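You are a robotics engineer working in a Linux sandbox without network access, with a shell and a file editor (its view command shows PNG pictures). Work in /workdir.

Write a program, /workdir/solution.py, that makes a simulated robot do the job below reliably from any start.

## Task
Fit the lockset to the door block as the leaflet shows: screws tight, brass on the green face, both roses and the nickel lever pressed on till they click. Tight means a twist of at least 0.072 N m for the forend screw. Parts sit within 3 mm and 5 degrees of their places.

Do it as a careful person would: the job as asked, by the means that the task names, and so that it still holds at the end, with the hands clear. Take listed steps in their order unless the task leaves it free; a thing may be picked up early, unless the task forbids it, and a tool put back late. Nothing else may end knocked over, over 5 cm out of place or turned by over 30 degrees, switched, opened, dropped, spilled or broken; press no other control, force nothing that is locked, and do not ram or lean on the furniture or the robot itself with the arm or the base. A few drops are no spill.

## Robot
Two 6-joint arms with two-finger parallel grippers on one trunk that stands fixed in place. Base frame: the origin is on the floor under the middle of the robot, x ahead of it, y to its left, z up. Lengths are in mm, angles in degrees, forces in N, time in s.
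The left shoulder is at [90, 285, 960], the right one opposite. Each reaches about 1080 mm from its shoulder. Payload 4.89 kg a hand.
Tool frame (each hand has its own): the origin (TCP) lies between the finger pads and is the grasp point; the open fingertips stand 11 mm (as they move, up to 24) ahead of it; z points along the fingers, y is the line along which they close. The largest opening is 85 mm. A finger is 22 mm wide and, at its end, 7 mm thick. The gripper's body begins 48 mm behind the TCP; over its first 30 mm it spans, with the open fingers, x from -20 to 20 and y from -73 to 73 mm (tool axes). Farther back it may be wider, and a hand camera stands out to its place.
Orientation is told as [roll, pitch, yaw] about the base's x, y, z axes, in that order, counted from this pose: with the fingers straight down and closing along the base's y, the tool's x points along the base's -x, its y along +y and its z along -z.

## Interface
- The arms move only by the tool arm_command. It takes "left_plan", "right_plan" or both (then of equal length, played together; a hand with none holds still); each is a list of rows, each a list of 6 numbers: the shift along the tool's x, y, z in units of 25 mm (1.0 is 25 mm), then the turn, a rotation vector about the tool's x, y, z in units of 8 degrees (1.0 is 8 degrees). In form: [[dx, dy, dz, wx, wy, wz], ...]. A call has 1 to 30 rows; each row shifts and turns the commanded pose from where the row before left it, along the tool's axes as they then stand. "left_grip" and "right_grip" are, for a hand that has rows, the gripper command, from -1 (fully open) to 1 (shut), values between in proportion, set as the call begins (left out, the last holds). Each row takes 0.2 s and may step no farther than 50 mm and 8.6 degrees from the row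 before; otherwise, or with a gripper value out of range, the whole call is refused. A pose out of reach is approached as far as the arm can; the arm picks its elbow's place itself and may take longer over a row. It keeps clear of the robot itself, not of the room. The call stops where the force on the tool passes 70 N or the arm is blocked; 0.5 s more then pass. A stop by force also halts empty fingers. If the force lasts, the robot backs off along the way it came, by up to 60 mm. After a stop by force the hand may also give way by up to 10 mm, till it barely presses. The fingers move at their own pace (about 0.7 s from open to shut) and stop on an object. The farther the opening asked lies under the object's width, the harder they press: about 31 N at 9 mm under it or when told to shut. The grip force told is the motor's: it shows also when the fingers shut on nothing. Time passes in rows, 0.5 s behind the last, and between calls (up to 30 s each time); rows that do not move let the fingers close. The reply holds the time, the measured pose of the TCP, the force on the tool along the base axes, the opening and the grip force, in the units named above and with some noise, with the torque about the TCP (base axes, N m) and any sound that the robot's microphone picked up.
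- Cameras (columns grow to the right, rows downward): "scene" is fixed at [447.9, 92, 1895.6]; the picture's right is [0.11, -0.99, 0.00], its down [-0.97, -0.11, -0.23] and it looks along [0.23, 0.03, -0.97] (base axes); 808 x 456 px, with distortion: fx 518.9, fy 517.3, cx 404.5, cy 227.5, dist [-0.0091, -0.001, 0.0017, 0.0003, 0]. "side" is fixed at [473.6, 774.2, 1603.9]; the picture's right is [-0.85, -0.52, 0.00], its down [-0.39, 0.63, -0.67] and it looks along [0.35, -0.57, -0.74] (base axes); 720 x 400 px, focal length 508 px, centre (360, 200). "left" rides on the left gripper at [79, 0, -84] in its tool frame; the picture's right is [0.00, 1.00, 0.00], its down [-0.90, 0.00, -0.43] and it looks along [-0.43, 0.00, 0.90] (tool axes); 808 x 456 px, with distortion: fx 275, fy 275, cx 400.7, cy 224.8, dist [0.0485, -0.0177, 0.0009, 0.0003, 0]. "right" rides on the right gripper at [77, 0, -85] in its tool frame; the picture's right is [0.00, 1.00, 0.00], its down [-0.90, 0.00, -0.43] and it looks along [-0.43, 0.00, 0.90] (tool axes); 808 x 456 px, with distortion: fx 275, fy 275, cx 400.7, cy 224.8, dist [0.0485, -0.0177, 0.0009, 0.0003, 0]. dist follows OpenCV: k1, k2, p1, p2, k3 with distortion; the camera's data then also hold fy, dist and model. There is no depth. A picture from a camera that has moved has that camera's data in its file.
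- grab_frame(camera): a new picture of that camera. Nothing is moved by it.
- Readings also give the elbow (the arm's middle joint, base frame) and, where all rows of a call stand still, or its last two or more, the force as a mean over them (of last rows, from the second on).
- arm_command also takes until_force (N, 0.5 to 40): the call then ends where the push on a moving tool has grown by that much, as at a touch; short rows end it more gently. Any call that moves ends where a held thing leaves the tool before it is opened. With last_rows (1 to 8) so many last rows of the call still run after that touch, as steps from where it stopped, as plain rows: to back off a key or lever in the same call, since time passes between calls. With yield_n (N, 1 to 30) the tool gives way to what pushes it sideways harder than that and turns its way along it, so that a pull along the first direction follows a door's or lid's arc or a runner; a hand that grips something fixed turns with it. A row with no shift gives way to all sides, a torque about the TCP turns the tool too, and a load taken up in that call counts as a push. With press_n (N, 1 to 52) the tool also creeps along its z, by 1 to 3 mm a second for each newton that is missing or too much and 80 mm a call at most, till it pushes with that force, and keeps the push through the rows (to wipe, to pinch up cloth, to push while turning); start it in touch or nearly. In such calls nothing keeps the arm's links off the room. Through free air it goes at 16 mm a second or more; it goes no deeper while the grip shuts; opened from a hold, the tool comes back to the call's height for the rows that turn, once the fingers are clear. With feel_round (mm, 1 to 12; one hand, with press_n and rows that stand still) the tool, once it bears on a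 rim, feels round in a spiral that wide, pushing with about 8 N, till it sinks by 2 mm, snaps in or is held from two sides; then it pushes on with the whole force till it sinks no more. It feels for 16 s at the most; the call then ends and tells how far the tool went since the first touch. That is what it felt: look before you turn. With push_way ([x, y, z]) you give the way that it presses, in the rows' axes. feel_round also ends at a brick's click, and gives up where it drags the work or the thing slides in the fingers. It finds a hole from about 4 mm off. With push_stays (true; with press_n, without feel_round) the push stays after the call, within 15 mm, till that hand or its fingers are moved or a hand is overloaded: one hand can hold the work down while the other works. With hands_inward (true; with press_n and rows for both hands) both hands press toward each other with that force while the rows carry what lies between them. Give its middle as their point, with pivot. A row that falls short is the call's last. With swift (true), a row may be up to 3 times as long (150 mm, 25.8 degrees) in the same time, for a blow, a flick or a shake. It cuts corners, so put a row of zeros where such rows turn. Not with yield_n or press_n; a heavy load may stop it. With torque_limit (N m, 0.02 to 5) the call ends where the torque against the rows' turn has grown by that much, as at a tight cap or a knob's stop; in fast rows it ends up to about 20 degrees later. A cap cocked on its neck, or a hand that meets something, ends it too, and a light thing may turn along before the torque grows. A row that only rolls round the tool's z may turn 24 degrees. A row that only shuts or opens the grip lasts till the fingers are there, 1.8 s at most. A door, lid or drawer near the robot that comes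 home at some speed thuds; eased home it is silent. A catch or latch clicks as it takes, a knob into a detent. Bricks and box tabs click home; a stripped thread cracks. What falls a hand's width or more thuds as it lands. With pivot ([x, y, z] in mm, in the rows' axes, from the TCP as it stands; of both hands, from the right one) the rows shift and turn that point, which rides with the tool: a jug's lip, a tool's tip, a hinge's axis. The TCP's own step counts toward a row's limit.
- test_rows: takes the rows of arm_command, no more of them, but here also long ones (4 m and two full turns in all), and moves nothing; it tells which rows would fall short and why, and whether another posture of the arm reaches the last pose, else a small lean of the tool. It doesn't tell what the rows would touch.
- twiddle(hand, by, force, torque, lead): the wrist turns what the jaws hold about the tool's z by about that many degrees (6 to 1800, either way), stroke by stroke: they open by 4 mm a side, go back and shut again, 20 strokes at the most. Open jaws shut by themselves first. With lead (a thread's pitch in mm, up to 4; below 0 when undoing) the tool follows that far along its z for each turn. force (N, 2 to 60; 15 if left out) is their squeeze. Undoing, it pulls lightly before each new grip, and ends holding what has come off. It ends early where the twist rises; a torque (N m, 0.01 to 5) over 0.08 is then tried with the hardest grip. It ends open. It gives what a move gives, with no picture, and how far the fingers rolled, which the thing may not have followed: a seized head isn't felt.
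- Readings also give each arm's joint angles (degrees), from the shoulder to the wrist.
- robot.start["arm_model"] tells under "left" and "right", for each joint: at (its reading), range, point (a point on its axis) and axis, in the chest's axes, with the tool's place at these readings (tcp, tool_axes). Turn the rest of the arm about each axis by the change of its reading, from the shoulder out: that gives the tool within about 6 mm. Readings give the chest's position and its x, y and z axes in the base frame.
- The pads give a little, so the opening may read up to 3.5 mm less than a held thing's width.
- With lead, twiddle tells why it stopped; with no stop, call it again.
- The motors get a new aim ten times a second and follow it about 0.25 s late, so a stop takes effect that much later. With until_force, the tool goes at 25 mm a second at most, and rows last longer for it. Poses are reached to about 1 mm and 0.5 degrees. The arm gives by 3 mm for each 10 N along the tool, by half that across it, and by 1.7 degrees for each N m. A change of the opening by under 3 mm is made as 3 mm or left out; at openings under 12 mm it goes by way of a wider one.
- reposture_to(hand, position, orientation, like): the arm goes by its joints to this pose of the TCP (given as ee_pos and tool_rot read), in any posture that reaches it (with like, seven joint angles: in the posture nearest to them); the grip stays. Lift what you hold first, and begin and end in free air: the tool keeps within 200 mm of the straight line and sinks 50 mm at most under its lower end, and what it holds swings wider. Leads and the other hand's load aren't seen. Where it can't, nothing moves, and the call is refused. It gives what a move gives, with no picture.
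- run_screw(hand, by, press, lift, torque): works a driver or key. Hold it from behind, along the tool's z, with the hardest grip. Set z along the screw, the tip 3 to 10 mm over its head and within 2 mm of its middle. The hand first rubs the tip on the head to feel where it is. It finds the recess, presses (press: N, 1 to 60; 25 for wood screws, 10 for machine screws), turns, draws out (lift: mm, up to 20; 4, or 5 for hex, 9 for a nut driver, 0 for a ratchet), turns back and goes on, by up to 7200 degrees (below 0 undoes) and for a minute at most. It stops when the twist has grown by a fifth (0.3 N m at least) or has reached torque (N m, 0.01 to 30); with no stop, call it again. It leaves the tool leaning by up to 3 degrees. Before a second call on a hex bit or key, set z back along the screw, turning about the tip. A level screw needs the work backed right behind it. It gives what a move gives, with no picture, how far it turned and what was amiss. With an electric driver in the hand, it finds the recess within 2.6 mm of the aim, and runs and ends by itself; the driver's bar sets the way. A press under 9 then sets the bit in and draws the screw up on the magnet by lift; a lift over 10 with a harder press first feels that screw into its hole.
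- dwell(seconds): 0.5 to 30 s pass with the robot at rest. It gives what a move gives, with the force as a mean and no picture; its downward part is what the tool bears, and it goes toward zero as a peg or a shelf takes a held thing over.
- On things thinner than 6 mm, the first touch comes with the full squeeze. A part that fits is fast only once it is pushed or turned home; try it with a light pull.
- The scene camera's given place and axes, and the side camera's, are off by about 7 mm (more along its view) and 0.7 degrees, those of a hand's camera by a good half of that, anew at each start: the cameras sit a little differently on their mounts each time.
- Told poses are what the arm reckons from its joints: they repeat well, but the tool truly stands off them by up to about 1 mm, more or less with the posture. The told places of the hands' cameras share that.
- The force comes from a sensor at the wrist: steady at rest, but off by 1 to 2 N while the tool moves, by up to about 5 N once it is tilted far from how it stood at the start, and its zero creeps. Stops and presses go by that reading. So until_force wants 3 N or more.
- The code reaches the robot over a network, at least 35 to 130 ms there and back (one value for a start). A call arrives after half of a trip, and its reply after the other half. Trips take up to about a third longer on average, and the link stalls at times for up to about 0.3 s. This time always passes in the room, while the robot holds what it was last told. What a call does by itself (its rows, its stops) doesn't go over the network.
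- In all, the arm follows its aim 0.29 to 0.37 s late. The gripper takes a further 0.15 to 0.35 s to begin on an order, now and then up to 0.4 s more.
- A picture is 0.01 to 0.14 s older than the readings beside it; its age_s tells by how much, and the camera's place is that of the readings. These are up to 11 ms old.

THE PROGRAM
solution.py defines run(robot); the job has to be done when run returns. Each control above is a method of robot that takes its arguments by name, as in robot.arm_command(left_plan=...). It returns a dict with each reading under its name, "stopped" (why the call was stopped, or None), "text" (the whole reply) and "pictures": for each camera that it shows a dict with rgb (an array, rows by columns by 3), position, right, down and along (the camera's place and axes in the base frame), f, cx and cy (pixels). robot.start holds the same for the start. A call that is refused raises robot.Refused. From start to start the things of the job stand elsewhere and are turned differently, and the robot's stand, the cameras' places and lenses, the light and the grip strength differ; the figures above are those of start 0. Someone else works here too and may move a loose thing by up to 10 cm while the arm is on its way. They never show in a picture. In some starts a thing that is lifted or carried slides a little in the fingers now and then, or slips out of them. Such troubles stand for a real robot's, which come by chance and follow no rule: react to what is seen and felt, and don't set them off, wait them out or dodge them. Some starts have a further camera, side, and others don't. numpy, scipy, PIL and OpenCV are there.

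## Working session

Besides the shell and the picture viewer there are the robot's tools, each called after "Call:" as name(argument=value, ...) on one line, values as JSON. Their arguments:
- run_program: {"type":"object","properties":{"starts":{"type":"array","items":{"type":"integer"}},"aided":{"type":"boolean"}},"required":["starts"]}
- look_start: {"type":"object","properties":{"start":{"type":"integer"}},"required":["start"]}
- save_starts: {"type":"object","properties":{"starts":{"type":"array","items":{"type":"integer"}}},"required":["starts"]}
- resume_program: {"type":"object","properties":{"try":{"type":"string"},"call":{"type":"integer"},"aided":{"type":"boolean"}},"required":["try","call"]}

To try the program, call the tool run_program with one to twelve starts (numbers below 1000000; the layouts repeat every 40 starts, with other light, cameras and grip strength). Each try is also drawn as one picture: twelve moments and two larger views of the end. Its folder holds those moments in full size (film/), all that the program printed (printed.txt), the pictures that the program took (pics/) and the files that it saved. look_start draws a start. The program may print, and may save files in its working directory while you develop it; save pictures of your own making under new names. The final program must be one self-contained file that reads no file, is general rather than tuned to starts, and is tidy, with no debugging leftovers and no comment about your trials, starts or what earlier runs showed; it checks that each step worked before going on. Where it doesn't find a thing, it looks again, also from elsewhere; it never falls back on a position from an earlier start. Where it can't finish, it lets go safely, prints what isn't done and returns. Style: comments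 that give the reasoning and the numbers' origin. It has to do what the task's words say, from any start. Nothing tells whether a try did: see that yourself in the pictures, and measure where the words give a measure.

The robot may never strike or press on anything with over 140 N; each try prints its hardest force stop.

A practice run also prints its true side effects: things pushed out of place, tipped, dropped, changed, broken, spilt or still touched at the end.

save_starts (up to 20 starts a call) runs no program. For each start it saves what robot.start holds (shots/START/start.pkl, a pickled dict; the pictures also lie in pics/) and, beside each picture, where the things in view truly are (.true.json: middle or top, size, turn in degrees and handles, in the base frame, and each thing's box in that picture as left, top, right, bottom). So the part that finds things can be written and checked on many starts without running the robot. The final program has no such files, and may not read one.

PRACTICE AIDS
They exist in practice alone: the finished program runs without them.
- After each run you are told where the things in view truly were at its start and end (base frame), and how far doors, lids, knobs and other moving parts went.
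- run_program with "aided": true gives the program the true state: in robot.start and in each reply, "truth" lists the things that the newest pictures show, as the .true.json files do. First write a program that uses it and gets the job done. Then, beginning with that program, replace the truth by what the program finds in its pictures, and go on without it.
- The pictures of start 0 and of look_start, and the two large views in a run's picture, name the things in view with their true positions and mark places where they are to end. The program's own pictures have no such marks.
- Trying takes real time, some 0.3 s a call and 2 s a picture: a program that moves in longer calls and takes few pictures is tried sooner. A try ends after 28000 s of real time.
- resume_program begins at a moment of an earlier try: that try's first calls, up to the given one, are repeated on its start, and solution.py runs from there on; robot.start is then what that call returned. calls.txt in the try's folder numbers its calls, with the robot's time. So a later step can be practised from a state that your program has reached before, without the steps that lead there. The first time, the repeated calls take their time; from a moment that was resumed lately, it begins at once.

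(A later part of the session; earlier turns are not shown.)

```bash
cd /workdir/src; cat p0_math.py p1_arm.py
```

```text
import collections
import functools
import itertools
import math

import cv2
import numpy as np
from scipy.ndimage import maximum_filter
from scipy.optimize import least_squares
from scipy.sparse.csgraph import dijkstra
from scipy.spatial.distance import cdist
from scipy.spatial.transform import Rotation

HANDS = ("left", "right")
OTHER = {"left": "right", "right": "left"}
X, Y, Z = np.eye(3)
CORNERS = np.array([[1, 1], [-1, 1], [-1, -1], [1, -1]])


class Trouble(Exception):
    """A step did not work out; the caller may try it another way."""


class NoWay(Trouble):
    """A move was not even begun, for want of reach or of room."""


# ---------------------------------------------------------------------------
# Poses are 4 x 4 matrices, in millimetres and degrees.
# ---------------------------------------------------------------------------

def unit(v):
    v = np.asarray(v, float)
    return v / np.maximum(np.linalg.norm(v, axis=-1, keepdims=True), 1e-9)


def shift(*v):
    pose = np.eye(4)
    pose[:3, 3] = v[0] if len(v) == 1 else v
    return pose


def turn(axis, degrees):
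    pose = np.eye(4)
    pose[:3, :3] = Rotation.from_rotvec(unit(axis) * degrees, degrees=True).as_matrix()
    return pose


def frame(origin, z, x):
    """The pose at origin with this z axis, and its x axis as near to x as can be."""
    z = unit(z)
    y = unit(np.cross(z, x))
    pose = shift(origin)
    pose[:3, :3] = np.array([np.cross(y, z), y, z]).T
    return pose


def inv(pose):
    return np.linalg.inv(pose)


def carry(pose, points):
    """Points given in a pose's own axes, in the axes that the pose is given in."""
    return np.asarray(points, float) @ np.swapaxes(pose[..., :3, :3], -1, -2) + (
        pose[..., None, :3, 3] if pose.ndim > 2 else pose[:3, 3])


def pose_of(step):
    """Six numbers (a shift, then a rotation vector) as a pose."""
    pose = shift(step[:3])
    pose[:3, :3] = Rotation.from_rotvec(step[3:], degrees=True).as_matrix()
    return pose


def step_of(pose):
    return np.r_[pose[:3, 3], Rotation.from_matrix(pose[:3, :3]).as_rotvec(degrees=True)]


def apart(a, b):
    """The distance and the angle between two poses."""
    step = step_of(inv(a) @ b)
    return np.linalg.norm(step[:3]), np.linalg.norm(step[3:])


def line(a, b, count):
    """count poses on the straight way from a (left out) to b."""
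    step = step_of(inv(a) @ b)
    return np.array([a @ pose_of(step * k / count) for k in range(1, count + 1)])


class Solid:
    """A prism whose section is a rounded rectangle: a box, a round bar or an oval bar."""

    def __init__(self, pose, size, corner=0.0):
        self.pose, self.size, self.corner = pose, np.asarray(size, float), corner

    def at(self, pose):
        return Solid(pose @ self.pose, self.size, self.corner)

    def balls(self):
        """Balls (x, y, z, radius) that about fill the prism."""
        radius = max(self.size.min() / 2, 4.0)
        free = np.maximum(self.size / 2 - radius, 0)
        grid = np.array(list(itertools.product(
            *[np.linspace(-f, f, 1 + math.ceil(f / max(radius * 0.8, 6))) for f in free])))
        if self.corner > radius:
            core = self.size[:2] / 2 - self.corner
            nearest = np.clip(grid[:, :2], -core, core)
            out = grid[:, :2] - nearest
            reach = np.minimum(np.linalg.norm(out, axis=1, keepdims=True), self.corner - radius)
            grid[:, :2] = nearest + unit(out) * reach
        return np.c_[carry(self.pose, grid), np.full(len(grid), radius)]


def box(x, y, z, corner=0.0):
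    """The prism between these limits, with its upright edges rounded."""
    limits = np.array([x, y, z], float)
    return Solid(shift(limits.mean(1)), limits[:, 1] - limits[:, 0], corner)


def bar(a, b, diameter):
    a, b = np.asarray(a, float), np.asarray(b, float)
    side = X if abs(unit(b - a)[0]) < 0.9 else Y
    return Solid(frame((a + b) / 2, b - a, side),
                 (diameter, diameter, np.linalg.norm(b - a)), diameter / 2)


class Solids:
    """Several solids, laid out so that many points can be tested at once."""

    def __init__(self, solids):
        back = np.array([inv(s.pose) for s in solids], np.float32)
        self.axes = [np.ascontiguousarray(back[:, k, :3].T) for k in range(3)]
        self.origin = [back[:, k, 3] for k in range(3)]
        self.corner = np.array([s.corner for s in solids], np.float32)
        self.half = np.array([s.size / 2 for s in solids], np.float32).T

    def distance(self, points):
        """The signed distance from each point to the nearest solid."""
        points = points.astype(np.float32)
        x, y, z = (np.abs(points @ self.axes[k] + self.origin[k]) - self.half[k] for k in range(3))
        x, y = x + self.corner, y + self.corner
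        flat = (np.sqrt(np.maximum(x, 0) ** 2 + np.maximum(y, 0) ** 2)
                + np.minimum(np.maximum(x, y), 0) - self.corner)
        return (np.sqrt(np.maximum(flat, 0) ** 2 + np.maximum(z, 0) ** 2)
                + np.minimum(np.maximum(flat, z), 0)).min(-1)


# ---------------------------------------------------------------------------
# The arms.  The lengths and ranges are those of robot.start["arm_model"]; the
# left arm is the mirror image of the right one.
# ---------------------------------------------------------------------------

ARM_BASE = np.array([60.0, -420.0, 960.0])
UPPER_ARM, FOREARM, WRIST_OUT, WRIST_ON, TOOL_LENGTH = 425.0, 392.0, 134.0, 100.0, 242.0
# The shoulder's ranges are cut to the space before the robot, and the fifth
# joint's so that the wrist keeps to one posture, well off its singularities.
JOINT_RANGE = np.array([[-75, 100], [-60, 112], [10, 160], [-63, 270], [12, 164], [-172, 172]], float)
TOOL_AT_ZERO = np.array([[-1.0, 0, 0], [0, 0, 1], [0, 1, 0]])
MIRROR = np.diag([1.0, -1, 1, 1])
TOOL_DOWN = np.diag([-1.0, 1, -1])


def spin(axis, radians):
    """Rotation matrices about one of the base's axes, for an array of angles."""
    i, j = (axis + 1) % 3, (axis + 2) % 3
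    out = np.zeros(np.shape(radians) + (3, 3))
    out[..., axis, axis] = 1
    out[..., i, i] = out[..., j, j] = np.cos(radians)
    out[..., j, i] = np.sin(radians)
    out[..., i, j] = -np.sin(radians)
    return out


def forward(hand, joints):
    """For rows of joint angles: the arm's seven corner points, and the tool's pose."""
    q = np.radians(np.atleast_2d(joints))
    axes = spin(2, q[:, 0])
    across = axes[:, :, 1]
    axes = axes @ spin(1, q[:, 1])
    elbow = ARM_BASE + UPPER_ARM * axes[:, :, 2]
    axes = axes @ spin(1, q[:, 2])
    wrist = elbow + FOREARM * axes[:, :, 2]
    axes = axes @ spin(1, -q[:, 3])
    last = wrist + WRIST_OUT * across + WRIST_ON * axes[:, :, 0]
    axes = axes @ spin(0, -q[:, 4])
    tool = np.tile(np.eye(4), (len(q), 1, 1))
    tool[:, :3, 3] = last + TOOL_LENGTH * axes[:, :, 1]
    tool[:, :3, :3] = axes @ spin(1, q[:, 5]) @ TOOL_AT_ZERO
    points = np.stack([ARM_BASE + 138 * across, elbow + 138 * across, elbow + 7 * across,
                       wrist + 7 * across, wrist + WRIST_OUT * across, last, tool[:, :3, 3]], 1)
    if hand == "left":
        return points * [1, -1, 1], MIRROR @ tool @ MIRROR
    return points, tool


def joints_for(hand, tool):
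    """The joint angles for one or many tool poses; NaN where the arm is too short."""
    if hand == "left":
        tool = MIRROR @ tool @ MIRROR
    last = tool[..., :3, 3] - TOOL_LENGTH * tool[..., :3, 2] - ARM_BASE
    with np.errstate(invalid="ignore"):
        radial = np.sqrt(last[..., 0] ** 2 + last[..., 1] ** 2 - WRIST_OUT ** 2)
        q1 = np.arctan2(last[..., 1], last[..., 0]) - np.arctan2(WRIST_OUT, radial)
        m = spin(2, -q1) @ tool[..., :3, :3] @ TOOL_AT_ZERO.T
        q5 = np.arccos(np.clip(m[..., 1, 1], -1, 1))
        pitch = np.arctan2(-m[..., 0, 1], -m[..., 2, 1])
        q6 = np.arctan2(-m[..., 1, 0], m[..., 1, 2])
        out, up = radial - WRIST_ON * np.cos(pitch), last[..., 2] + WRIST_ON * np.sin(pitch)
        q3 = np.arccos((out ** 2 + up ** 2 - UPPER_ARM ** 2 - FOREARM ** 2) / (2 * UPPER_ARM * FOREARM))
        q2 = np.arctan2(out, up) - np.arctan2(FOREARM * np.sin(q3), UPPER_ARM + FOREARM * np.cos(q3))
    joints = np.degrees(np.stack([q1, q2, q3, q2 + q3 - pitch, q5, q6], -1))
    joints[..., 3] = (joints[..., 3] + 76) % 360 - 76
    return joints


def leeway(joints):
    """Degrees left to the nearest end of a joint's range; negative out of reach."""
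    room = np.minimum(joints - JOINT_RANGE[:, 0], JOINT_RANGE[:, 1] - joints).min(-1)
    return np.nan_to_num(room, nan=-99.0)


def link_balls():
    """Balls along the links, as weights of the corner points, and their radii."""
    weights, radii = [], []
    for a, b, first, last, count, radius in (
            (0, 1, 0.15, 1.0, 7, 56), (2, 1, 0.1, 1.25, 3, 62), (2, 3, 0.12, 0.9, 8, 42),
            (3, 4, -0.33, 0.7, 5, 44), (4, 5, -0.35, 0.75, 4, 44), (5, 6, -0.14, 0.2, 4, 44)):
        for share in np.linspace(first, last, count):
            weights.append(np.eye(7)[a] * (1 - share) + np.eye(7)[b] * share)
            radii.append(radius)
    return np.array(weights), np.array(radii, float)


LINK_WEIGHTS, LINK_RADII = link_balls()
LONG_LINKS = 18  # so many of these balls make up the upper arm, the elbow and the forearm
FINGER_BALLS = 18  # so many of a hand's balls make up the two fingers' ends


def fingertip(opening):
    """How far the fingertips stand ahead of the TCP: they swing on links 57 mm long."""
    return 24.1 - 57 + math.sqrt(57 ** 2 - (opening / 2 - 6) ** 2)


def hand_balls(opening):
    """The gripper with its camera as balls (x, y, z, radius), in the tool's axes.

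    Each radius includes the berth that this piece is to be given: next to none
    at the fingertips, more farther back, where an error of angle counts.
    """
    tip, half = fingertip(opening), opening / 2
    finger = [(x, half + 3.5, tip - 3.5, 3.5) for x in (-7.5, 0, 7.5)]
    finger += [(x, half + 6.5, tip - back, 7) for x in (-4.5, 4.5) for back in (12, 22, 32)]
    finger += [(x, half + out, tip - 45, 11) for x in (-5, 5) for out in (10, 22)]
    outer = 52 + 0.14 * opening
    finger += [(0, (half + 22 + outer) / 2, (tip - 113) / 2, 19), (0, outer - 4, -74, 22)]
    balls = [(x, side * y, z, r) for x, y, z, r in finger for side in (-1, 1)]
    balls += [(0, y, -68, 24) for y in (-22, 0, 22)] + [(0, y, -98, 38) for y in (-20, 20)]
    balls += [(0, 0, -130, 47), (0, 0, -162, 48), (-40, 0, -104, 30), (55, 0, -108, 22), (88, 0, -98, 29)]
    return np.array(balls, float)


def hand_solids(opening):
    """What of the gripper can stand in a camera's line of sight."""
    tip, half = fingertip(opening), opening / 2
    solids = [box((-22, 22), (-66, 66), (-100, -46)), bar((0, 0, -260), (0, 0, -95), 80)]
    for side in (0, 180):
        solids += [s.at(turn(Z, side)) for s in (
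            box((-11.5, 11.5), (half - 0.3, half + 8), (tip - 38, tip + 0.5)),
            box((-11.5, 11.5), (half + 6, half + 14), (tip - 38, tip - 5)),
            box((-16, 16), (half, half + 36), (-50, tip - 36)))]
    return solids



def arm_solids(hand, joints, tool, opening):
    """What of an arm can stand in a camera's line of sight."""
    points = forward(hand, joints)[0][0]
    links = [bar(points[a], points[b], diameter) for a, b, diameter in (
        (0, 1, 115), (1, 2, 125), (2, 3, 90), (3, 4, 95), (4, 5, 95))]
    return links + [s.at(tool) for s in hand_solids(opening)]
```

```bash
cd /workdir/src; cat p2_parts.py
```

```text
# ---------------------------------------------------------------------------
# The things.  Sizes were measured in close pictures from the hand cameras.
# The door's axes: origin in the middle of its upper edge, x along that edge
# from the cylinder's hole toward the spindle's, y out of the green face, z up.
# Every part's axes are laid so that it goes home along its own -z.
# ---------------------------------------------------------------------------

TABLE = 720.0
DOOR_HEIGHT = 180.0
FACE = 22.1                    # half the door's thickness
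SPINDLE = np.array([30.0, 0.0, -57.0])
OVAL = np.array([-27.0, 0.0, -57.0])
SCREW_HOLES = (68.0, -68.0)
PLATE, ROSE_HEIGHT = 6.4, 10.0  # how far a rose's base plate and the rose stand off the door


class Shape:
    """Solids, flat marks on them (holes, painted lines), and how many turns about z change nothing."""

    def __init__(self, solids, marks=(), turns=1):
        self.solids, self.marks = solids, list(marks)
        self.twins = np.array([turn(Z, 360 * k / turns) for k in range(turns)])
        self.balls = np.concatenate([s.balls() for s in solids])
        self.middle = np.average([s.pose[:3, 3] for s in solids], 0, [s.size.prod() for s in solids])
        self.radius = np.linalg.norm(self.balls[:, :3] - self.middle, axis=1).max() + 5

    def at(self, pose):
        return [s.at(pose) for s in self.solids]


def mark(middle, out, length, width, rounded=False):
    return Solid(frame(middle, out, X), (length, width, 0), rounded * width / 2)


DOOR = Shape(
    [box((-120, 120), (-FACE, FACE), (-112, 0)), box((-85, 85), (-FACE, FACE), (-169, -112)),
     box((-110, 110), (-60, 60), (-180, -169)), bar(SPINDLE - (FACE + PLATE) * Y, SPINDLE + (FACE + PLATE) * Y, 43.2),
     box((55.5, 82.5), (-45, 45), (-169, -131.4)), box((-82.5, -55.5), (-45, 45), (-169, -131.4))],
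    [mark((0, 0, 0), Z, 160.8, 22.8), mark((0, 0, -3.2), Z, 108.6, 14.2), mark((0, 14.1, 0), Z, 240, 0)]
    + [mark((x, 0, -3.2), Z, 4.3, 4.3, True) for x in SCREW_HOLES]
    + [mark(OVAL + FACE * out, out, 31.2, 18.1, True) for out in (Y, -Y)]
    + [mark(SPINDLE + (FACE + PLATE) * out, out, 13, 13, True) for out in (Y, -Y)])
LOCK = Shape([box((-80, 80), (-11, 11), (-2.6, 0)), box((-54, 54), (-6.5, 6.5), (-78.5, -2.6)),
              box((-44, -12), (-4.7, 4.7), (0, 18)), box((20.2, 39.6), (-5.8, 5.8), (0, 12.5))],
             [mark((x, 0, 0), Z, 5.4, 5.4, True) for x in SCREW_HOLES]
             + [mark(OVAL + 6.5 * out, out, 31.2, 18.1, True) for out in (Y, -Y)]
             + [mark(SPINDLE + 6.5 * out, out, 19, 19, True) for out in (Y, -Y)])
SCREW = Shape([bar((0, 0, -4.5), (0, 0, 0), 8), bar((0, 0, -24), (0, 0, -4.5), 4.5)], [mark((0, 0, 0), Z, 5.3, 5.3, True)])
ROSE = Shape([bar((0, 0, 0), (0, 0, ROSE_HEIGHT), 51.6)],
             [mark((0, 0, ROSE_HEIGHT), Z, 12.1, 12.1, True), mark((0, 0, 0), -Z, 45, 45, True)], turns=24)
CYLINDER = Shape([box((-14.8, 14.8), (-8.3, 8.3), (-46, 0), 8.3), box((-19.3, 19.3), (-12.7, 12.7), (0, 3.5), 12.7),
                  bar((0, 0, 3.5), (0, 0, 11), 10.7), box((-13, 13), (-5, 5), (11, 27))], turns=2)
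NICKEL_LEVER = Shape([bar((-8.8, 0, 46), (99.8, 0, 46), 18.7), bar((0, 0, 0), (0, 0, 46), 18)],
                     [mark((0, 0, 0), -Z, 8.6, 8.6)])
BRASS_LEVER = Shape(NICKEL_LEVER.solids + [box((-4, 4), (-4, 4), (-86.3, 0))])

# What else stands on the table, each with its origin on the table top.
LOCK_IN_BLOCK = shift(0, 0, 90.8)
SLOTTED_BLOCK = Shape([box((-75, 75), (-30, 30), (0, 43.6))], turns=2)
LOADED_BLOCK = Shape(SLOTTED_BLOCK.solids + LOCK.at(LOCK_IN_BLOCK), [m.at(LOCK_IN_BLOCK) for m in LOCK.marks])
DRILLED_BLOCK = Shape([box((-75, 75), (-28, 28), (0, 18))], turns=2)
TOOL_BLOCK = Shape([box((-95, 95), (-35, 35), (0, 70)), box((21, 63), (-21, 21), (100, 226), 6),
                    bar((-42, 0, 100), (-42, 0, 196), 30)])
LEAFLET = Shape([box((0, 297), (-210, 210), (-2, 0)).at(turn(Y, -63)), box((2, 193), (-210, 210), (0, 1))])

# The door's clamp is screwed to the table, so the table and the wall behind it are known with the door.
TABLE_CORNER, TABLE_SIZE = shift(-200, -650, -DOOR_HEIGHT), (560, 1300)  # less the strip by the wall
LEAFLET_PATCH = shift(120, -150, -DOOR_HEIGHT), (385, 790)               # it stands behind the door, facing it
# The strip by the wall is not searched, and is kept clear of, 10 cm high, whatever may lie there.
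WALL = [box((520, 700), (-3000, 3000), (-900, 1500)), box((360, 520), (-650, 650), (-DOOR_HEIGHT, -80))]


def resting(shape, axis, degrees):
    """The pose in which a shape, tipped so far, lies on a table at height 0."""
    pose = turn(axis, degrees)
    low = min((s.pose[2, 3] - np.abs(s.pose[2, :3]) @ (s.size / 2 - s.corner * (X + Y))
               - s.corner * np.linalg.norm(s.pose[2, :2])) for s in shape.at(pose))
    return shift(0, 0, -low) @ pose


SCREW_LYING = resting(SCREW, Y, -83.5)   # on the rim of its head and on its tip


class Grasp:
    """A way to hold a part: the tool's pose in the part's axes, and the part's width there."""

    def __init__(self, pose, width, fits=True, spare=12, cost=0.0):
        """fits tells whether the part can be put home so; spare is how much wider the fingers open."""
        self.pose, self.width, self.opening = pose, width, min(width + spare, 85)
        self.fits, self.cost = fits, cost

    def but(self, pose):
        """This grasp as it has turned out."""
        return Grasp(pose, self.width, self.fits, self.opening - self.width, self.cost)


def pinch(point, closing, approach, tilt, depth, width, cost=0.0, **more):
    """The grasp in which the pads meet a part at point, and reach depth past it along approach.

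    Tilted about the closing line, they do so with one corner, and the point lies
    as far inside the pad's end as inside its side.
    """
    sine, cosine = abs(math.sin(math.radians(tilt))), math.cos(math.radians(tilt))
    inside = min(depth / (sine + cosine), 11) if tilt else 11
    ahead = (depth - inside * sine) / cosine
    return Grasp(frame(point, approach, np.cross(closing, approach)) @ turn(Y, tilt)
                 @ shift(np.sign(tilt) * (11 - inside), 0, ahead - fingertip(width)), width,
                 cost=cost + abs(tilt) / 40, **more)


class Part:
    """A loose thing: its shape, the ways to hold it, its place on the door, and where it is now."""

    def __init__(self, name, shape, brass, rests, grasps=(), home=None, stroke=0.0, short=0.0):
        """rests are the ways it can lie, the likeliest first.

        brass tells its colour where that is needed to know it, and is None elsewhere.
        At stroke from its home it is still some 4 mm clear of the hole's rim.  A light
        push leaves it short of home by so much: the rest takes a snap, or the thread.
        """
        self.name, self.shape, self.brass, self.rests = name, shape, brass, rests
        self.home, self.stroke, self.short = home, stroke, short
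        own = Solids(shape.solids)
        self.grasps = [g for g in grasps if all(
            (own.distance(carry(g.pose @ shift(0, 0, -back), balls[:, :3])) > balls[:, 3] - 0.6).all()
            for back, balls in ((0, hand_balls(g.width + 2)), (0, hand_balls(g.opening)),
                                (15, hand_balls(g.opening)), (30, hand_balls(g.opening))))]
        self.pose = None              # where it lies or sits, in the base frame, if that is known
        self.hand = self.grasp = None  # while it is held
        self.lost_at = None           # where it was last known to be, once it is missed
        self.fitted = False           # it sits in the door, though perhaps not yet home
        self.fast = not short         # it has snapped or been tightened, if it has to
        self.fitters = HANDS

    def lose(self, pose):
        self.lost_at = carry(pose, self.shape.middle)
        self.pose = self.hand = self.grasp = None
        self.fitted, self.fast = False, not self.short


def lock_grasps():
    grasps = [pinch((-24, 0, 9), side * Y, -Z, tilt, 7.5, 10, spare=10)
              for side in (-1, 1) for tilt in (-35, -20, 0, 20, 35)]
    # Lying flat, it can only be taken across its whole height, between the two bolts.
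    grasps += [pinch((4, 0, -39.2), a * Z, b * Y, tilt, 5, 78.5, fits=False)
               for a, b in itertools.product((-1, 1), repeat=2) for tilt in (-40, -20, 0, 20, 40)]
    return grasps


def screw_grasps():
    # Across the head, which lies near the pads' edge so that most of the shank stands free.
    grasps = [Grasp(frame((0, 0, -2), -X, side * Z) @ turn(Y, side * lean)
                    @ shift(side * aside, 0, depth - fingertip(8.8)), 8.8, spare=8, cost=(side < 0) + abs(lean) / 20)
              for side in (1, -1) for lean, aside, depth in ((-6.5, 6, 3.3), (-14, 3, 1.5), (5, 6, 2.4))]
    # Where it lies hemmed in, a leaning hand can nip it from any side and carry it to a better place.
    down = SCREW_LYING[:3, :3].T @ -Z
    for askew, tilt in itertools.product(range(0, 360, 8), (-48, -40, -32, -20, 0, 20, 32, 40, 48)):
        closing = turn(down, askew)[:3, 1]
        grasps.append(pinch((0, 0, -11), closing, down, tilt, 2.4, 26 * abs(closing[2]) + 8.8 * abs(closing[1]),
                            spare=6, fits=False, cost=3 * abs(closing[2])))
    return grasps


def cylinder_grasps():
    tilts = (-70, -55, -40, -25, -12, 0, 12, 25, 40, 55, 70)
    grasps = [pinch((0, 0, 22), X, -Z, tilt, 10, 27) for tilt in tilts]
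    grasps += [pinch((0, 0, 21), Y, -Z, tilt, 9, 10, cost=2) for tilt in tilts]
    return grasps + [pinch((0, 0, -24), closing, side * approach, tilt, 7, width, fits=False)
                     for closing, approach, width in ((X, Y, 29.6), (Y, X, 16.6))
                     for side in (-1, 1) for tilt in (-40, -20, 0, 20, 40)]


def lever_grasps():
    # Flat on the corner, the pads square the lever up and push right behind its neck.
    grasps = [pinch((0, 0, 40), side * Y, turn(Y, angle)[:3, 0], 0, 14, 18.7, spare=16)
              for side in (-1, 1) for angle in (-18, 0, 20, 40, 60, 80)]
    # By the neck alone, the hand may lean along the door.
    grasps += [pinch((0, 0, 24), side * turn(Z, angle)[:3, 1], turn(Z, angle)[:3, 0], 0, 10, 18, cost=3)
               for side in (-1, 1) for angle in (-40, -22, 22, 40)]
    for a, b in itertools.product((-1, 1), repeat=2):
        grasps += [pinch((0, 0, 22), a * X, b * Y, tilt, 8, 18, fits=False) for tilt in (-30, 0, 30)]
        grasps += [pinch((along, 0, 46), a * closing, b * approach, tilt, 8, 18.7, fits=False)
                   for along in (40, 65) for closing, approach in ((Z, Y), (Y, Z))
                   for tilt in (-45, -25, 0, 25, 45)]
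    return grasps


def make_parts():
    """The parts, in the order in which the leaflet fits them."""
    def on_face(place, side, height, x):
        return frame(place + side * (FACE + height) * Y, side * Y, x)

    def rose(name, side):
        # The fingertips stay 3.5 mm off the rose's back, or they meet the door before it snaps.
        grasps = [pinch((0, 0, 7), Y, -Z, tilt, 3.5, 51.6) for tilt in (-50, -35, -20, 0, 20, 35, 50)]
        grasps += [pinch((0, 0, 5), X, Z, tilt, 3.5, 51.6, fits=False) for tilt in (-40, -20, 0, 20, 40)]
        return Part(name, ROSE, side > 0, [resting(ROSE, X, 0), resting(ROSE, X, 180)], grasps,
                    on_face(SPINDLE, side, 0, Z), 11, 2.0)

    def lever(name, side, shape, stroke, short):
        return Part(name, shape, side > 0, [resting(shape, X, -90), resting(shape, X, 90)], lever_grasps(),
                    on_face(SPINDLE, side, ROSE_HEIGHT, -Z), stroke, short)

    return [
        Part("mortise lock", LOCK, None, [resting(LOCK, X, tip) for tip in (86.6, -86.6, 0)],
             lock_grasps(), shift(0, 0, -0.5), 83),
        *[Part(name + " forend screw", SCREW, True, [SCREW_LYING], screw_grasps(), shift(x, 0, 3.5), 23.5, 10.0)
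          for name, x in zip(("far", "near"), SCREW_HOLES)],
        rose("nickel rose", -1),
        Part("thumbturn cylinder", CYLINDER, None, [resting(CYLINDER, X, 0), resting(CYLINDER, X, 84.5)],
             cylinder_grasps(), on_face(OVAL, -1, 0, X), 50),
        rose("brass rose", 1),
        lever("brass lever", 1, BRASS_LEVER, 91, 0.0),
        lever("nickel lever", -1, NICKEL_LEVER, 27, 2.4)]


def make_furniture():
    """What else is on the table, the tallest first."""
    across = [pinch((x, 0, 34), Y, -Z, tilt, 12, 60) for x in (-55, -28, 0, 28, 55) for tilt in (-35, -15, 0, 15, 35)]
    return [Part("leaflet", LEAFLET, None, [np.eye(4)]), Part("tool block", TOOL_BLOCK, None, [np.eye(4)]),
            Part("slotted block", SLOTTED_BLOCK, None, [np.eye(4)], across),
            Part("drilled block", DRILLED_BLOCK, None, [np.eye(4)])]
```

```bash
cd /workdir/src; cat p3_vision.py
```

```text
# ---------------------------------------------------------------------------
# Seeing.  Polished metal takes any colour from its surroundings, so things are
# known by their outlines: first roughly, in pictures redrawn as seen from
# straight above, then exactly, by laying the solids' edges on the picture's.
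# ---------------------------------------------------------------------------

FAINT = 1.0   # an edge this steep (Lab units a pixel; about three times the grain) counts half


class Picture:
    """A hand camera's picture, freed of distortion, and what of the robot stands in it."""

    def __init__(self, hand, shot, robot_solids):
        self.hand, self.robot_solids = hand, robot_solids
        self.told = self.pose = frame(shot["position"], shot["along"], shot["right"])
        self.lens = np.array([[shot["f"], 0, shot["cx"]], [0, shot.get("fy", shot["f"]), shot["cy"]], [0, 0, 1]])
        self.size = np.array(shot["rgb"].shape[1::-1])
        maps = cv2.initUndistortRectifyMap(self.lens, np.array(shot.get("dist", [0.0] * 5)), None, self.lens,
                                           tuple(self.size), cv2.CV_32FC1)
        rgb = cv2.remap(shot["rgb"], *maps, cv2.INTER_CUBIC, borderMode=cv2.BORDER_REPLICATE)
        self.lab = cv2.GaussianBlur(cv2.cvtColor(np.float32(rgb / 255), cv2.COLOR_RGB2Lab), (0, 0), 0.6)
        self.glare = min(5 * float((rgb.min(2) > 248).mean()), 1.0)  # 1 where a fifth of it is plain white

    def project(self, points):
        """Pixels of points in the base frame, and whether they fall well inside the picture."""
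        local = carry(inv(self.pose), points)
        pixels = (local @ self.lens.T)[:, :2] / np.maximum(local[:, 2:], 1.0)
        return pixels, (local[:, 2] > 20) & (pixels > 12).all(1) & (pixels < self.size - 12).all(1)

    def sample(self, pixels):
        """The Lab colours at a table of pixels."""
        return cv2.remap(self.lab, np.float32(pixels), None, cv2.INTER_LINEAR, borderMode=cv2.BORDER_REPLICATE)

    def lines(self, shape, pose, others):
        """Points, some 4 pixels apart, on those lines of a shape that are in sight; and their directions."""
        eye = self.pose[:3, 3]
        spacing = 2 ** (round(2 * math.log2(np.linalg.norm(pose[:3, 3] - eye) / 70)) / 2)
        points, ways = visible(shape, pose, eye, spacing)
        keep = self.project(points)[1]
        keep[keep] = ~hidden(points[keep], eye, others + self.robot_solids)
        return points[keep], ways[keep]

    def uncovered(self, solids):
        """A mask of the pixels that show neither the robot nor these solids."""
        mask = np.zeros(self.size[::-1], np.float32)
        mask[8:-8, 12:-12] = 1
        for solid in self.robot_solids + solids:
            local = carry(inv(self.pose), outline(solid, self.pose[:3, 3], 8.0, ends=True)[0])
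            local = local[local[:, 2] > 15]
            if len(local) > 2:
                hull = cv2.convexHull(np.int32((local @ self.lens.T)[:, :2] / local[:, 2:]))
                cv2.fillConvexPoly(mask, hull, 0)
        return cv2.erode(mask, np.ones((5, 5)))


@functools.cache
def section(width, length, corner, spacing, ends):
    """Points round a rounded rectangle, and the outline's direction there."""
    def shares(stretch):
        count = max(round(stretch / spacing), 2 * (stretch > 0))
        return np.linspace(0, 1, count + 1) if ends else (np.arange(count) + 0.5) / max(count, 1)

    centres = CORNERS * (np.array([width, length]) / 2 - corner)
    points, angles = [], []
    for k in range(4):
        here, there = centres[k], centres[(k + 1) % 4]
        bend, side = shares(corner * math.pi / 2), shares(np.linalg.norm(there - here))
        points += [np.tile(here, (len(bend), 1)), here + side[:, None] * (there - here)]
        angles += [k + bend, np.full(len(side), k + 1)]
    angles = np.concatenate(angles) * math.pi / 2
    out = np.c_[np.cos(angles), np.sin(angles)]
    return np.concatenate(points) + corner * out, np.c_[-out[:, 1], out[:, 0]]


def outline(solid, eye, spacing, ends=False):
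    """Points on a solid's edges, and where its sides turn away from the eye; and the lines' directions."""
    width, length, height = solid.size
    ring, ways = section(width, length, solid.corner, spacing, ends)
    levels = {-height / 2, height / 2}
    points = [np.c_[ring, np.full(len(ring), z)] for z in levels]
    ways = [np.c_[ways, np.zeros(len(ring))]] * len(levels)
    count, eye = round(height / spacing), carry(inv(solid.pose), eye)[:2]
    for signs in CORNERS if count else []:
        centre = signs * (solid.size[:2] / 2 - solid.corner)
        places, distance = [centre], np.linalg.norm(eye - centre)
        if solid.corner:
            angles = (math.atan2(*(eye - centre)[::-1])
                      + np.array([-1, 1]) * math.acos(solid.corner / max(distance, solid.corner)))
            places = [centre + solid.corner * out for out in np.c_[np.cos(angles), np.sin(angles)]
                      if (out * signs > 0).all()]
        for place in places:
            points.append(np.c_[np.tile(place, (count, 1)), ((np.arange(count) + 0.5) / count - 0.5) * height])
            ways.append(np.tile(Z, (count, 1)))
    return carry(solid.pose, np.concatenate(points)), np.concatenate(ways) @ solid.pose[:3, :3].T


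def hidden(points, eye, solids):
    """Which points the solids hide from the eye.  Each solid is taken as a prism of 16 sides."""
    angles = np.arange(16) * math.pi / 8
    normals = np.r_[np.c_[np.cos(angles), np.sin(angles), np.zeros(16)], [Z, -Z]]
    out = np.zeros(len(points), bool)
    rays = unit(points - eye)
    for solid in solids:
        to, radius = solid.pose[:3, 3] - eye, np.linalg.norm(solid.size) / 2
        near = np.flatnonzero(~out & (rays @ to > math.sqrt(max(to @ to - radius ** 2, 0)) - 1e6 * (to @ to < radius ** 2)))
        if len(near):
            limits = np.abs(normals) @ (solid.size / 2 - solid.corner * (X + Y)) - 0.12
            limits[:16] += 0.98 * solid.corner
            back = inv(solid.pose)
            a, b = carry(back, points[near]) @ normals.T - limits, carry(back, eye) @ normals.T - limits
            crossing = a / np.where(a == b, 1e-9, a - b)
            enter = np.where(a > 0, np.where(b > 0, 2, crossing), 0).max(1)
            out[near] = enter < np.where(b > 0, crossing, 1).min(1, where=a <= 0, initial=1)
    return out


def visible(shape, pose, eye, spacing):
    """Points on those lines of a shape that it does not hide itself, and their directions."""
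    solids = shape.at(pose)
    lines = [(*outline(s, eye, spacing), 0 * Z) for s in solids]
    for mark in (m.at(pose) for m in shape.marks):
        if unit(eye - mark.pose[:3, 3]) @ mark.pose[:3, 2] > 0.25:
            lines.append((*outline(mark, eye, spacing), 4 * mark.pose[:3, 2]))  # it may lie in a recess
    keep = ~hidden(np.concatenate([points + lift for points, _, lift in lines]), eye, solids)
    return [np.concatenate([line[k] for line in lines])[keep] for k in (0, 1)]


class Edges:
    """The edges that pictures show across the lines of a shape at a supposed pose."""

    def __init__(self, shape, pose, pictures, others, axes, spread, most):
        """A step of the pose is counted in these axes, in units of spread.

        Edges are sought as far off as such steps reach, but most pixels at the most.
        """
        offsets = np.arange(-most - 1, most + 2.0)
        slopes, steepness = [], []
        for picture in pictures:
            points, ways = picture.lines(shape, pose, others)
            if not len(points):
                continue
            pixels = picture.project(points)[0]
            along = unit(picture.project(points + 0.1 * ways)[0] - pixels)
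            across = np.c_[-along[:, 1], along[:, 0]]
            colours = np.mean([picture.sample((pixels + k * along)[:, None] + offsets[:, None] * across[:, None])
                               for k in (-1.2, 0, 1.2)], 0)
            steepness.append(np.linalg.norm(np.gradient(colours, axis=1), axis=2))
            local = carry(inv(picture.pose), points)
            pull = np.c_[across, -(across * local[:, :2]).sum(1) / local[:, 2]] * picture.lens[0, 0] / local[:, 2:]
            pull = pull @ picture.pose[:3, :3].T @ axes[:3, :3]
            slopes.append(np.c_[pull, np.cross(carry(inv(axes), points), pull) * math.pi / 180] * spread)
        self.slopes = np.concatenate(slopes or [np.zeros((0, 6))])   # pixels across the line for each step
        steepness = np.concatenate(steepness or [np.zeros((0, len(offsets)))])
        before, peak, after = steepness[:, :-2], steepness[:, 1:-1], steepness[:, 2:]
        self.strength = np.where((peak > before) & (peak >= after), peak ** 2 / (peak ** 2 + FAINT ** 2), 0)
        self.at = offsets[1:-1] + np.clip((before - after) / 2 / np.minimum(before + after - 2 * peak, -1e-6), -1, 1)

    def nearness(self, step, blur):
        off = self.at - (self.slopes @ step)[:, None]
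        return self.strength * np.exp(-0.5 * (off / blur) ** 2), off

    def best_step(self, so_far, scale):
        """The step that lays the most lines on edges: drawn by lot, ever nearer round the best ones."""
        rng, most = np.random.default_rng(0), self.at.shape[1] // 2
        some = rng.permutation(len(self.at))[:500]
        steps = np.r_[np.zeros((1, 6)), rng.normal(0, scale, (1500, 6))]
        reach = np.median(np.linalg.norm(self.slopes, axis=1)) * scale
        for share in (0.3, 0.15, 0.07, 0.03):
            blur = max(reach * share * 0.7, 0.8)
            table = np.zeros((len(some), 2 * most + 3), np.float32)
            for k in range(-math.ceil(2 * blur), math.ceil(2 * blur) + 1):
                np.maximum(table, cv2.warpAffine(np.float32(self.strength[some]), np.float32([[1, 0, k + 1], [0, 1, 0]]),
                                                 table.shape[::-1]) * math.exp(-0.5 * (k / blur) ** 2), out=table)
            columns = np.clip(np.rint(steps @ self.slopes[some].T).astype(int) + most + 1, 0, 2 * most + 2)
            worth = (table[np.arange(len(some)), columns].mean(1) * min(len(self.at), 150) / 2
                     - 0.5 * ((so_far + steps) ** 2).sum(1))
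            best = steps[np.argsort(-worth)[:20]]
            steps = np.r_[best, np.repeat(best, 30, 0) + rng.normal(0, scale * share, (600, 6))]
        return best[0]

    def settle(self, so_far, step):
        """Least squares from a good step on.  Returns the step, and how firmly the edges hold it."""
        for blur in (1.5, 1.2, 1.0, 0.8, 0.8, 0.8):
            weights, off = self.nearness(step, blur)
            weights /= weights.sum(1, keepdims=True) + 0.25
            firmness = self.slopes.T * weights.sum(1) @ self.slopes
            step = step + np.linalg.solve(firmness + np.eye(6), self.slopes.T @ (weights * off).sum(1) - so_far - step)
        return step, firmness


Fit = collections.namedtuple("Fit", "pose share count doubt")


def fit(shape, pose, pictures, spread, others=(), axes=None):
    """Lay a shape's lines on the pictures' edges.

    spread tells how far it may be from pose: along and about the given axes, or else its own.
    The result tells the share of its lines' points that lie on an edge, their count, and
    the covariance that is left.
    """
    axes = pose if axes is None else axes
    spread, total, start = np.array(spread, float), np.zeros(6), inv(axes) @ pose
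    for scale, most in ((1.0, 30), (0.3, 10), (0, 5)):
        edges = Edges(shape, pose, pictures, list(others), axes @ shift(total[:3] * spread[:3]), spread, most)
        if len(edges.at) < 8:
            return Fit(pose, 0.0, 0, np.diag(spread ** 2))
        step, firmness = edges.settle(total, edges.best_step(total, scale) if scale else np.zeros(6))
        total += step
        pose = axes @ pose_of(total * spread) @ start
    return Fit(pose, edges.nearness(step, 1.0)[0].max(1).mean(), len(edges.at),
               np.linalg.inv(firmness + np.eye(6)) * np.outer(spread, spread))


def sharpness(height, squared_distance):
    """What a view of a level surface is worth: a near and steep one the most."""
    return (height ** 2 / squared_distance) ** 1.5 * np.minimum(400 ** 2 / squared_distance, 2)


class Overhead:
    """Pictures redrawn as seen from straight above, and blended, for a patch of the table."""

    def __init__(self, pictures, corner, size, others, cell=2.0):
        """The patch begins at the pose corner and spans size along that pose's x and y."""
        self.views = [(picture, picture.uncovered(list(others))) for picture in pictures]
        self.corner, self.cell, self.cells = corner, cell, tuple(int(length / cell) for length in size)

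    def blend(self, height, measure):
        """The mean of measure(colours) over the pictures, for the plane this high above the table."""
        plane = self.corner @ shift(0, 0, height)
        total, weights = 0, 0.01
        for picture, uncovered in self.views:
            local = inv(picture.pose) @ plane
            warp = picture.lens @ local[:3, [0, 1, 3]] * [self.cell, self.cell, 1]
            colours, free = (cv2.warpPerspective(layer, warp, self.cells, flags=cv2.INTER_LINEAR | cv2.WARP_INVERSE_MAP)
                             for layer in (picture.lab, uncovered))
            x, y = np.meshgrid(*[np.arange(count, dtype=np.float32) for count in self.cells], sparse=True)
            eye = np.float32(inv(local)[:3, 3])
            squared = (x * self.cell - eye[0]) ** 2 + (y * self.cell - eye[1]) ** 2 + eye[2] ** 2
            ahead = warp[2, 0] * x + warp[2, 1] * y + warp[2, 2] > 0
            weight = (free > 0.99) * ahead * sharpness(eye[2], squared) * (1 - 0.9 * picture.glare)
            total, weights = total + measure(colours) * weight[..., None], weights + weight
        return np.float32(total / weights[..., None])

    @staticmethod
    def grain(colours):
        """How plainly each pixel lies on an edge, as a vector at twice the edge's angle."""
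        colours = cv2.GaussianBlur(colours, (0, 0), 0.7)
        x, y = (cv2.Sobel(colours, -1, *order, scale=1 / 8) for order in ((1, 0), (0, 1)))
        xx, yy, xy = (cv2.transform(a * b, np.ones((1, 3))) for a, b in ((x, x), (y, y), (x, y)))
        return np.dstack([yy - xx, -2 * xy]) / (xx + yy + (1.5 * FAINT) ** 2)[..., None]

    def peaks(self, worth, count):
        """Rows and columns of the highest separate peaks."""
        rows, columns = np.nonzero((worth == maximum_filter(worth, round(24 / self.cell))) & (worth > 0))
        best = np.argsort(-worth[rows, columns])[:count]
        return zip(rows[best], columns[best])

    def search(self, shape, rest, count, yaws=(0, 360)):
        """The likeliest poses of a shape that lies on the table as in rest, but anywhere and turned anyhow."""
        middle = carry(rest, shape.middle) * (X + Y)
        rest = shift(-middle) @ rest
        points, ways = visible(shape, rest, 1e5 * Z, 4.0)
        keep = np.random.default_rng(0).permutation(np.flatnonzero(np.abs(ways[:, 2]) < 0.7))
        layers = np.rint(points[keep, 2] / 16)
        keep = keep[[(layers == layer).mean() > 0.12 for layer in layers]][:64]
        points, angles = points[keep], np.arctan2(ways[keep, 1], ways[keep, 0])
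        layers, radius = np.rint(points[:, 2] / 16), np.linalg.norm(points[:, :2], axis=1).max()
        stride = 1 + round(radius / 120)   # a large thing may be sought in larger steps
        cell, answers = self.cell * stride, {}
        rim = math.ceil(radius / cell) + 1
        for layer in set(layers):
            grain = self.blend(points[layers == layer, 2].mean(), self.grain)
            answers[layer] = [np.pad(cv2.dilate(np.maximum(grain @ np.float32([math.cos(a), math.sin(a)]), 0),
                                                np.ones((2 * stride + 1,) * 2))[::stride, ::stride], rim)
                              for a in np.arange(8) * math.pi / 4]
        height, width = grain[::stride, ::stride].shape[:2]
        best, best_yaw = np.zeros((2, height, width), np.float32)
        turns = len(shape.twins) if abs(rest[2, 2]) > 0.9 else 1
        for yaw in np.arange(*yaws, min(100 * cell / radius, 15) * turns) / turns:
            offsets = np.rint(carry(turn(Z, yaw), points)[:, :2] / cell).astype(int) + rim
            bins = np.rint((angles + math.radians(yaw)) * 8 / math.pi).astype(int) % 8
            worth = np.zeros_like(best)
            for layer, k, (column, row) in zip(layers, bins, offsets):
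                worth += answers[layer][k][row:row + height, column:column + width]
            best_yaw[worth > best] = yaw
            np.maximum(best, worth, out=best)
        return [self.corner @ shift(column * cell, row * cell, 0) @ turn(Z, best_yaw[row, column]) @ rest
                for row, column in self.peaks(best, count)]


def yellowness(shape, pose, pictures, others):
    """How much yellower than the table round it a thing is, where it shows most: glare hides brass."""
    points = carry(pose, shape.balls[:, :3])
    around = points.mean(0) + np.random.default_rng(0).uniform(-70, 70, (80, 3)) * (X + Y)
    values = [0.0]
    for picture in pictures:
        seen = picture.project(points)[1] & ~hidden(points, picture.pose[:3, 3], others + picture.robot_solids)
        if seen.mean() > 0.6:
            inside, outside = (picture.sample(picture.project(p)[0][None])[0, :, 2] for p in (points[seen], around))
            values.append(np.percentile(inside, 70) - np.percentile(outside, 35))
    return max(values)


def best_views(shape, pose, pictures, others, count=4):
    """The pictures that show a thing largest and least hidden."""
    points = carry(pose, shape.balls[::1 + len(shape.balls) // 40, :3])
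    worth = [(p.project(points)[1] & ~hidden(points, p.pose[:3, 3], others + p.robot_solids)).mean() ** 2
             * (1 - 0.6 * p.glare) / np.linalg.norm(points.mean(0) - p.pose[:3, 3]) for p in pictures]
    return [pictures[k] for k in np.argsort(worth)[::-1][:count] if worth[k] > 0.3 * max(worth)]


def fit_lying(shape, pose, pictures, others, off=4.0, askew=0.4):
    """Fit a thing that lies on the table, up to about off millimetres from pose."""
    yaw = 0.01 if len(shape.twins) > 2 else min(70 * off / shape.radius, 15)
    return fit(shape, pose, best_views(shape, pose, pictures, others), (off, off, 0.3 + askew, askew, askew, yaw),
               others, shift(carry(pose, shape.middle)))


def calibrate(pictures, door):
    """The door's pose, and how each hand's camera really sits, from many views of the door.

    A camera is off its told place by some 4 mm and half a degree, and the hand
    itself by up to 1 mm in each posture.
    """
    sights = []
    for picture in pictures:
        seen = fit(DOOR, door, [picture], (6, 6, 6, 0.8, 0.8, 1.2))
        if seen.share > 0.55 and seen.count > 250:
            weight = inv(np.linalg.cholesky(4 * seen.doubt + np.diag([0.4] * 3 + [0.06] * 3) ** 2))
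            sights.append((picture, inv(picture.pose) @ seen.pose, weight))

    def unpack(x):
        return door @ shift(x[:3]) @ turn(Z, x[3]), dict(zip(HANDS, (pose_of(x[4:10]), pose_of(x[10:]))))

    def misfit(x):
        pose, mounts = unpack(x)
        return np.concatenate([weight @ step_of(inv(pose) @ picture.told @ mounts[picture.hand] @ seen)
                               for picture, seen, weight in sights]
                              + [x[4:] / (([5] * 3 + [0.5] * 3) * 2), [(pose[2, 3] - TABLE - DOOR_HEIGHT) / 0.5]])

    door, mounts = unpack(least_squares(misfit, np.zeros(16), loss="soft_l1", f_scale=1.5).x)
    for picture in pictures:
        picture.pose = picture.told @ mounts[picture.hand]
    return door, mounts


def candidates(shape, rests, pictures, others, patch, brass=None, yaws=(0, 360)):
    """The places on a patch (a corner and a size) where a thing may lie, the likeliest first."""
    overhead = Overhead(pictures, *patch, others, 1.5 if shape is SCREW else 2.0)
    solid, found = Solids(others), []
    for rest in rests:
        poses = overhead.search(shape, rest, 6, yaws)
        if len(shape.twins) == 1 and yaws == (0, 360):
            # From above, one end may be taken for the other.
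            middles = [carry(pose, shape.middle) for pose in poses[:3]]
            poses += [shift(middle) @ turn(Z, 180) @ shift(-middle) @ pose for middle, pose in zip(middles, poses)]
        for pose in poses:
            seen = fit_lying(shape, pose, pictures, others, 4.0 if shape is not LEAFLET else 10.0)
            apart_from_others = solid.distance(carry(seen.pose, shape.balls[:, :3])).min() > 0
            if seen.share > 0.3 and apart_from_others and (brass is None or brass == (yellowness(
                    shape, seen.pose, best_views(shape, seen.pose, pictures, others), others) > 12)):
                found.append(seen)
    return sorted(found, key=lambda seen: -seen.share)
```

```bash
cd /workdir/src; cat p4_motion.py
```

```text
# ---------------------------------------------------------------------------
# Moving without touching anything.
# ---------------------------------------------------------------------------

# The trunk and the beam that bears the arms, and the table as an endless slab.
FIXED = [bar((0, 0, 0), (0, 0, 1050), 400), box((-150, 180), (-500, 500), (700, 900)),
         box((250, 3000), (-3000, 3000), (0, TABLE))]
JOINT_COST = np.array([1.6, 1.6, 1.2, 0.8, 0.8, 0.5])  # about how far a degree moves things


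def arm_balls(hand, joints, tool_balls):
    """Centres (for each row of joints) and radii of the balls of an arm and its hand."""
    points, tool = forward(hand, joints)
    return (np.concatenate([LINK_WEIGHTS @ points, carry(tool, tool_balls[:, :3])], 1),
            np.r_[LINK_RADII + 8, tool_balls[:, 3]])


class Space:
    """What one arm, with these balls riding on its tool, has to keep clear of."""

    def __init__(self, hand, tool_balls, solids, other=None):
        self.hand, self.tool_balls, self.solids, self.other = hand, tool_balls, Solids(solids), other

    def clearance(self, joints, grasping=False):
        """The narrowest gap for each row of joint angles; negative where it touches.

        In a grasp the fingers are placed far more exactly than the rest, so their gaps
        then count several times over, and those of the links less than half.
        """
        centres, radii = arm_balls(self.hand, joints, self.tool_balls)
        first = 7  # the upper arm stays far from everything but the other arm
        gaps = self.solids.distance(centres[:, first:]) - radii[first:]
        riding = len(LINK_RADII)
        if grasping:
            links, fingers, _ = np.split(gaps, [riding - first, riding - first + FINGER_BALLS], axis=1)
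            links[links > 0] *= 0.4
            fingers *= 10
        gap = gaps.min(1)
        own = np.linalg.norm(centres[:, riding:, None] - centres[:, None, 2:LONG_LINKS:2], axis=-1)
        gap = np.minimum(gap, (own - radii[riding:, None] - radii[2:LONG_LINKS:2]).min((1, 2)) + 10)
        if self.other is not None:
            between = cdist(centres.reshape(-1, 3), self.other[:, :3]) - self.other[:, 3]
            gap = np.minimum(gap, (between.min(1).reshape(len(centres), -1) - radii).min(1))
        return gap

    def route(self, start, goal, over=None, berth=18.0):
        """Joint angles to pass through from start to goal, or None.

        The shortest way through a cloud of postures is sought, and its legs are
        only tested when they come up.  The berth narrows toward the two ends as
        far as these themselves are hemmed in.  If over is a box, the tool stays
        in it, or as near to it as at the ends.
        """
        ends = np.array([start, goal])
        end_gap, end_tool = self.clearance(ends), forward(self.hand, ends)[1]
        over = over and Solids([over])

        def free(joints):
            places = forward(self.hand, joints)[1][:, :3, 3]
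            away = cdist(places, end_tool[:, :3, 3])
            clear = self.clearance(joints) >= np.minimum(berth, (end_gap - 1.5 + 0.15 * away).min(1))
            return clear & (not over or over.distance(places) < max(0, *over.distance(end_tool[:, :3, 3]) + 10))

        def leg_free(a, b):
            count = math.ceil(np.abs((b - a) * JOINT_COST).max() / 2.0) + 2
            return free(np.linspace(a, b, count)).all()

        if leg_free(start, goal):
            return ends
        rng = np.random.default_rng(0)
        lifted = joints_for(self.hand, np.array([
            shift(-inward, 0, up) @ tool @ shift(0, 0, -back) for tool in end_tool
            for up, back, inward in ((0, 50, 0), (60, 0, 0), (60, 50, 20), (130, 0, 30),
                                     (130, 60, 60), (220, 40, 120), (60, 120, 100))]))
        for spread in (12, 30):
            cloud = start + rng.uniform(-0.1, 1.1, (150, 6)) * (goal - start) + rng.normal(0, spread, (150, 6))
            nodes = np.r_[lifted, cloud - [0, 10, 0, 0, 0, 0]]
            nodes = nodes[leeway(nodes) > 0]
            nodes = np.r_[ends, nodes[free(nodes)]]
            cost = cdist(nodes * JOINT_COST, nodes * JOINT_COST) + 3
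            tested = set()
            for _ in range(250):
                length, before = dijkstra(cost, indices=0, return_predecessors=True)
                if not np.isfinite(length[1]):
                    break
                path = [1]
                while path[0]:
                    path.insert(0, before[path[0]])
                for a, b in zip(path, path[1:]):
                    if (a, b) not in tested and not leg_free(nodes[a], nodes[b]):
                        cost[a, b] = cost[b, a] = 0
                        break
                    tested.add((a, b))
                else:
                    return nodes[path]
        return None


class Arms:
    """The robot's controls, in poses."""

    def __init__(self, robot):
        self.robot, self.now = robot, robot.start
        self.snaps = 0    # how many snaps have been heard so far

    def call(self, control, **arguments):
        try:
            reply = getattr(self.robot, control)(**arguments)
        except self.robot.Refused as refusal:
            raise Trouble(f"the robot refused {control}: {refusal}") from refusal
        self.now = {**self.now, **reply}
        self.snaps += any(sound in str(reply.get("heard")) for sound in ("snap", "click"))
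        return reply

    def tool(self, hand):
        pose = shift(self.now[hand + "_ee_pos"])
        pose[:3, :3] = Rotation.from_euler("xyz", self.now[hand + "_tool_rot"], degrees=True).as_matrix() @ TOOL_DOWN
        return pose

    def joints(self, hand):
        return np.delete(np.array(self.now[hand + "_joint angles"], float), 2)

    def opening(self, hand):
        return self.now[hand + "_opening"]

    def play(self, hand, poses, opening=None, still=1, **options):
        """Send the tool through these poses, one row each.  Returns why it stopped, or None."""
        poses = [self.tool(hand), *poses]
        rows = [(step_of(inv(a) @ b) / [25, 25, 25, 8, 8, 8]).tolist() for a, b in zip(poses, poses[1:])]
        rows += [[0.0] * 6] * still
        if opening is not None:
            options[hand + "_grip"] = float(np.clip(1 - 2 * opening / 85, -1, 1))
        for first in range(0, len(rows), 30):
            reply = self.call("arm_command", **{hand + "_plan": rows[first:first + 30]}, **options)
            if reply["stopped"] or "out of reach" in reply["text"]:
                return reply["stopped"] or "out of reach"
        return None

    def grip(self, hand, opening):
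        self.play(hand, [], opening)
        return self.opening(hand)

    def straight(self, hand, pose, step=20.0, **options):
        distance, angle = apart(self.tool(hand), pose)
        count = max(1, math.ceil(distance / step), math.ceil(angle / 6))
        return self.play(hand, line(self.tool(hand), pose, count), **options)

    def settle(self, hand, pose, point=None, **options):
        """Go to a pose as exactly as can be.  Returns why the hand stopped, or None.

        The tool stands on a grid of about 1.1 mm and half a degree.  So a small error is
        only corrected in part, lest it hop to and fro; and what is left, square to the
        z axis of the pose point (in the tool's axes), is taken out there by a slight turn.
        """
        stopped = self.straight(hand, pose, 5.0, still=2, **options)
        for _ in range(3):
            if not stopped and apart(self.tool(hand), pose)[0] > 0.8:
                stopped = self.play(hand, line(self.tool(hand), pose, 5)[2:3], still=2, **options)
        for _ in range(2 * (point is not None)):
            error = carry(inv(self.tool(hand) @ point), (pose @ point)[:3, 3])[:2]
            if not stopped and np.linalg.norm(error) > 0.25:
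                swing = np.cross(point[:3, 3], point[:3, :2].T) * math.pi / 180
                degrees = swing.T @ np.linalg.solve(swing @ swing.T + 0.02 * np.eye(2), error)
                stopped = self.play(hand, [self.tool(hand) @ pose_of(np.r_[0 * Z, degrees])], still=2, **options)
        return stopped

    def press(self, hand, way, force, rows=8, **options):
        """Press along a way, given in the base frame."""
        return self.play(hand, [], still=rows, press_n=force, push_way=(way @ self.tool(hand)[:3, :3]).tolist(), **options)

    def follow(self, hand, path, opening=None):
        """Go through these joint angles, in rows as long as the robot takes them."""
        poses = []
        start = joints_for(hand, self.tool(hand))
        for a, b in zip([start, *path[1:-1]], path[1:]):
            count = max(1, math.ceil(np.abs(b - a).max() / 8))
            while True:
                leg = forward(hand, np.linspace(a, b, count + 1))[1]
                steps = np.array([apart(p, q) for p, q in zip(leg, leg[1:])])
                excess = (steps / [45, 8]).max()
                if excess <= 1:
                    break
                count = math.ceil(count * excess)
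            poses += list(leg[1:])
        return self.play(hand, poses, opening, still=2)
```

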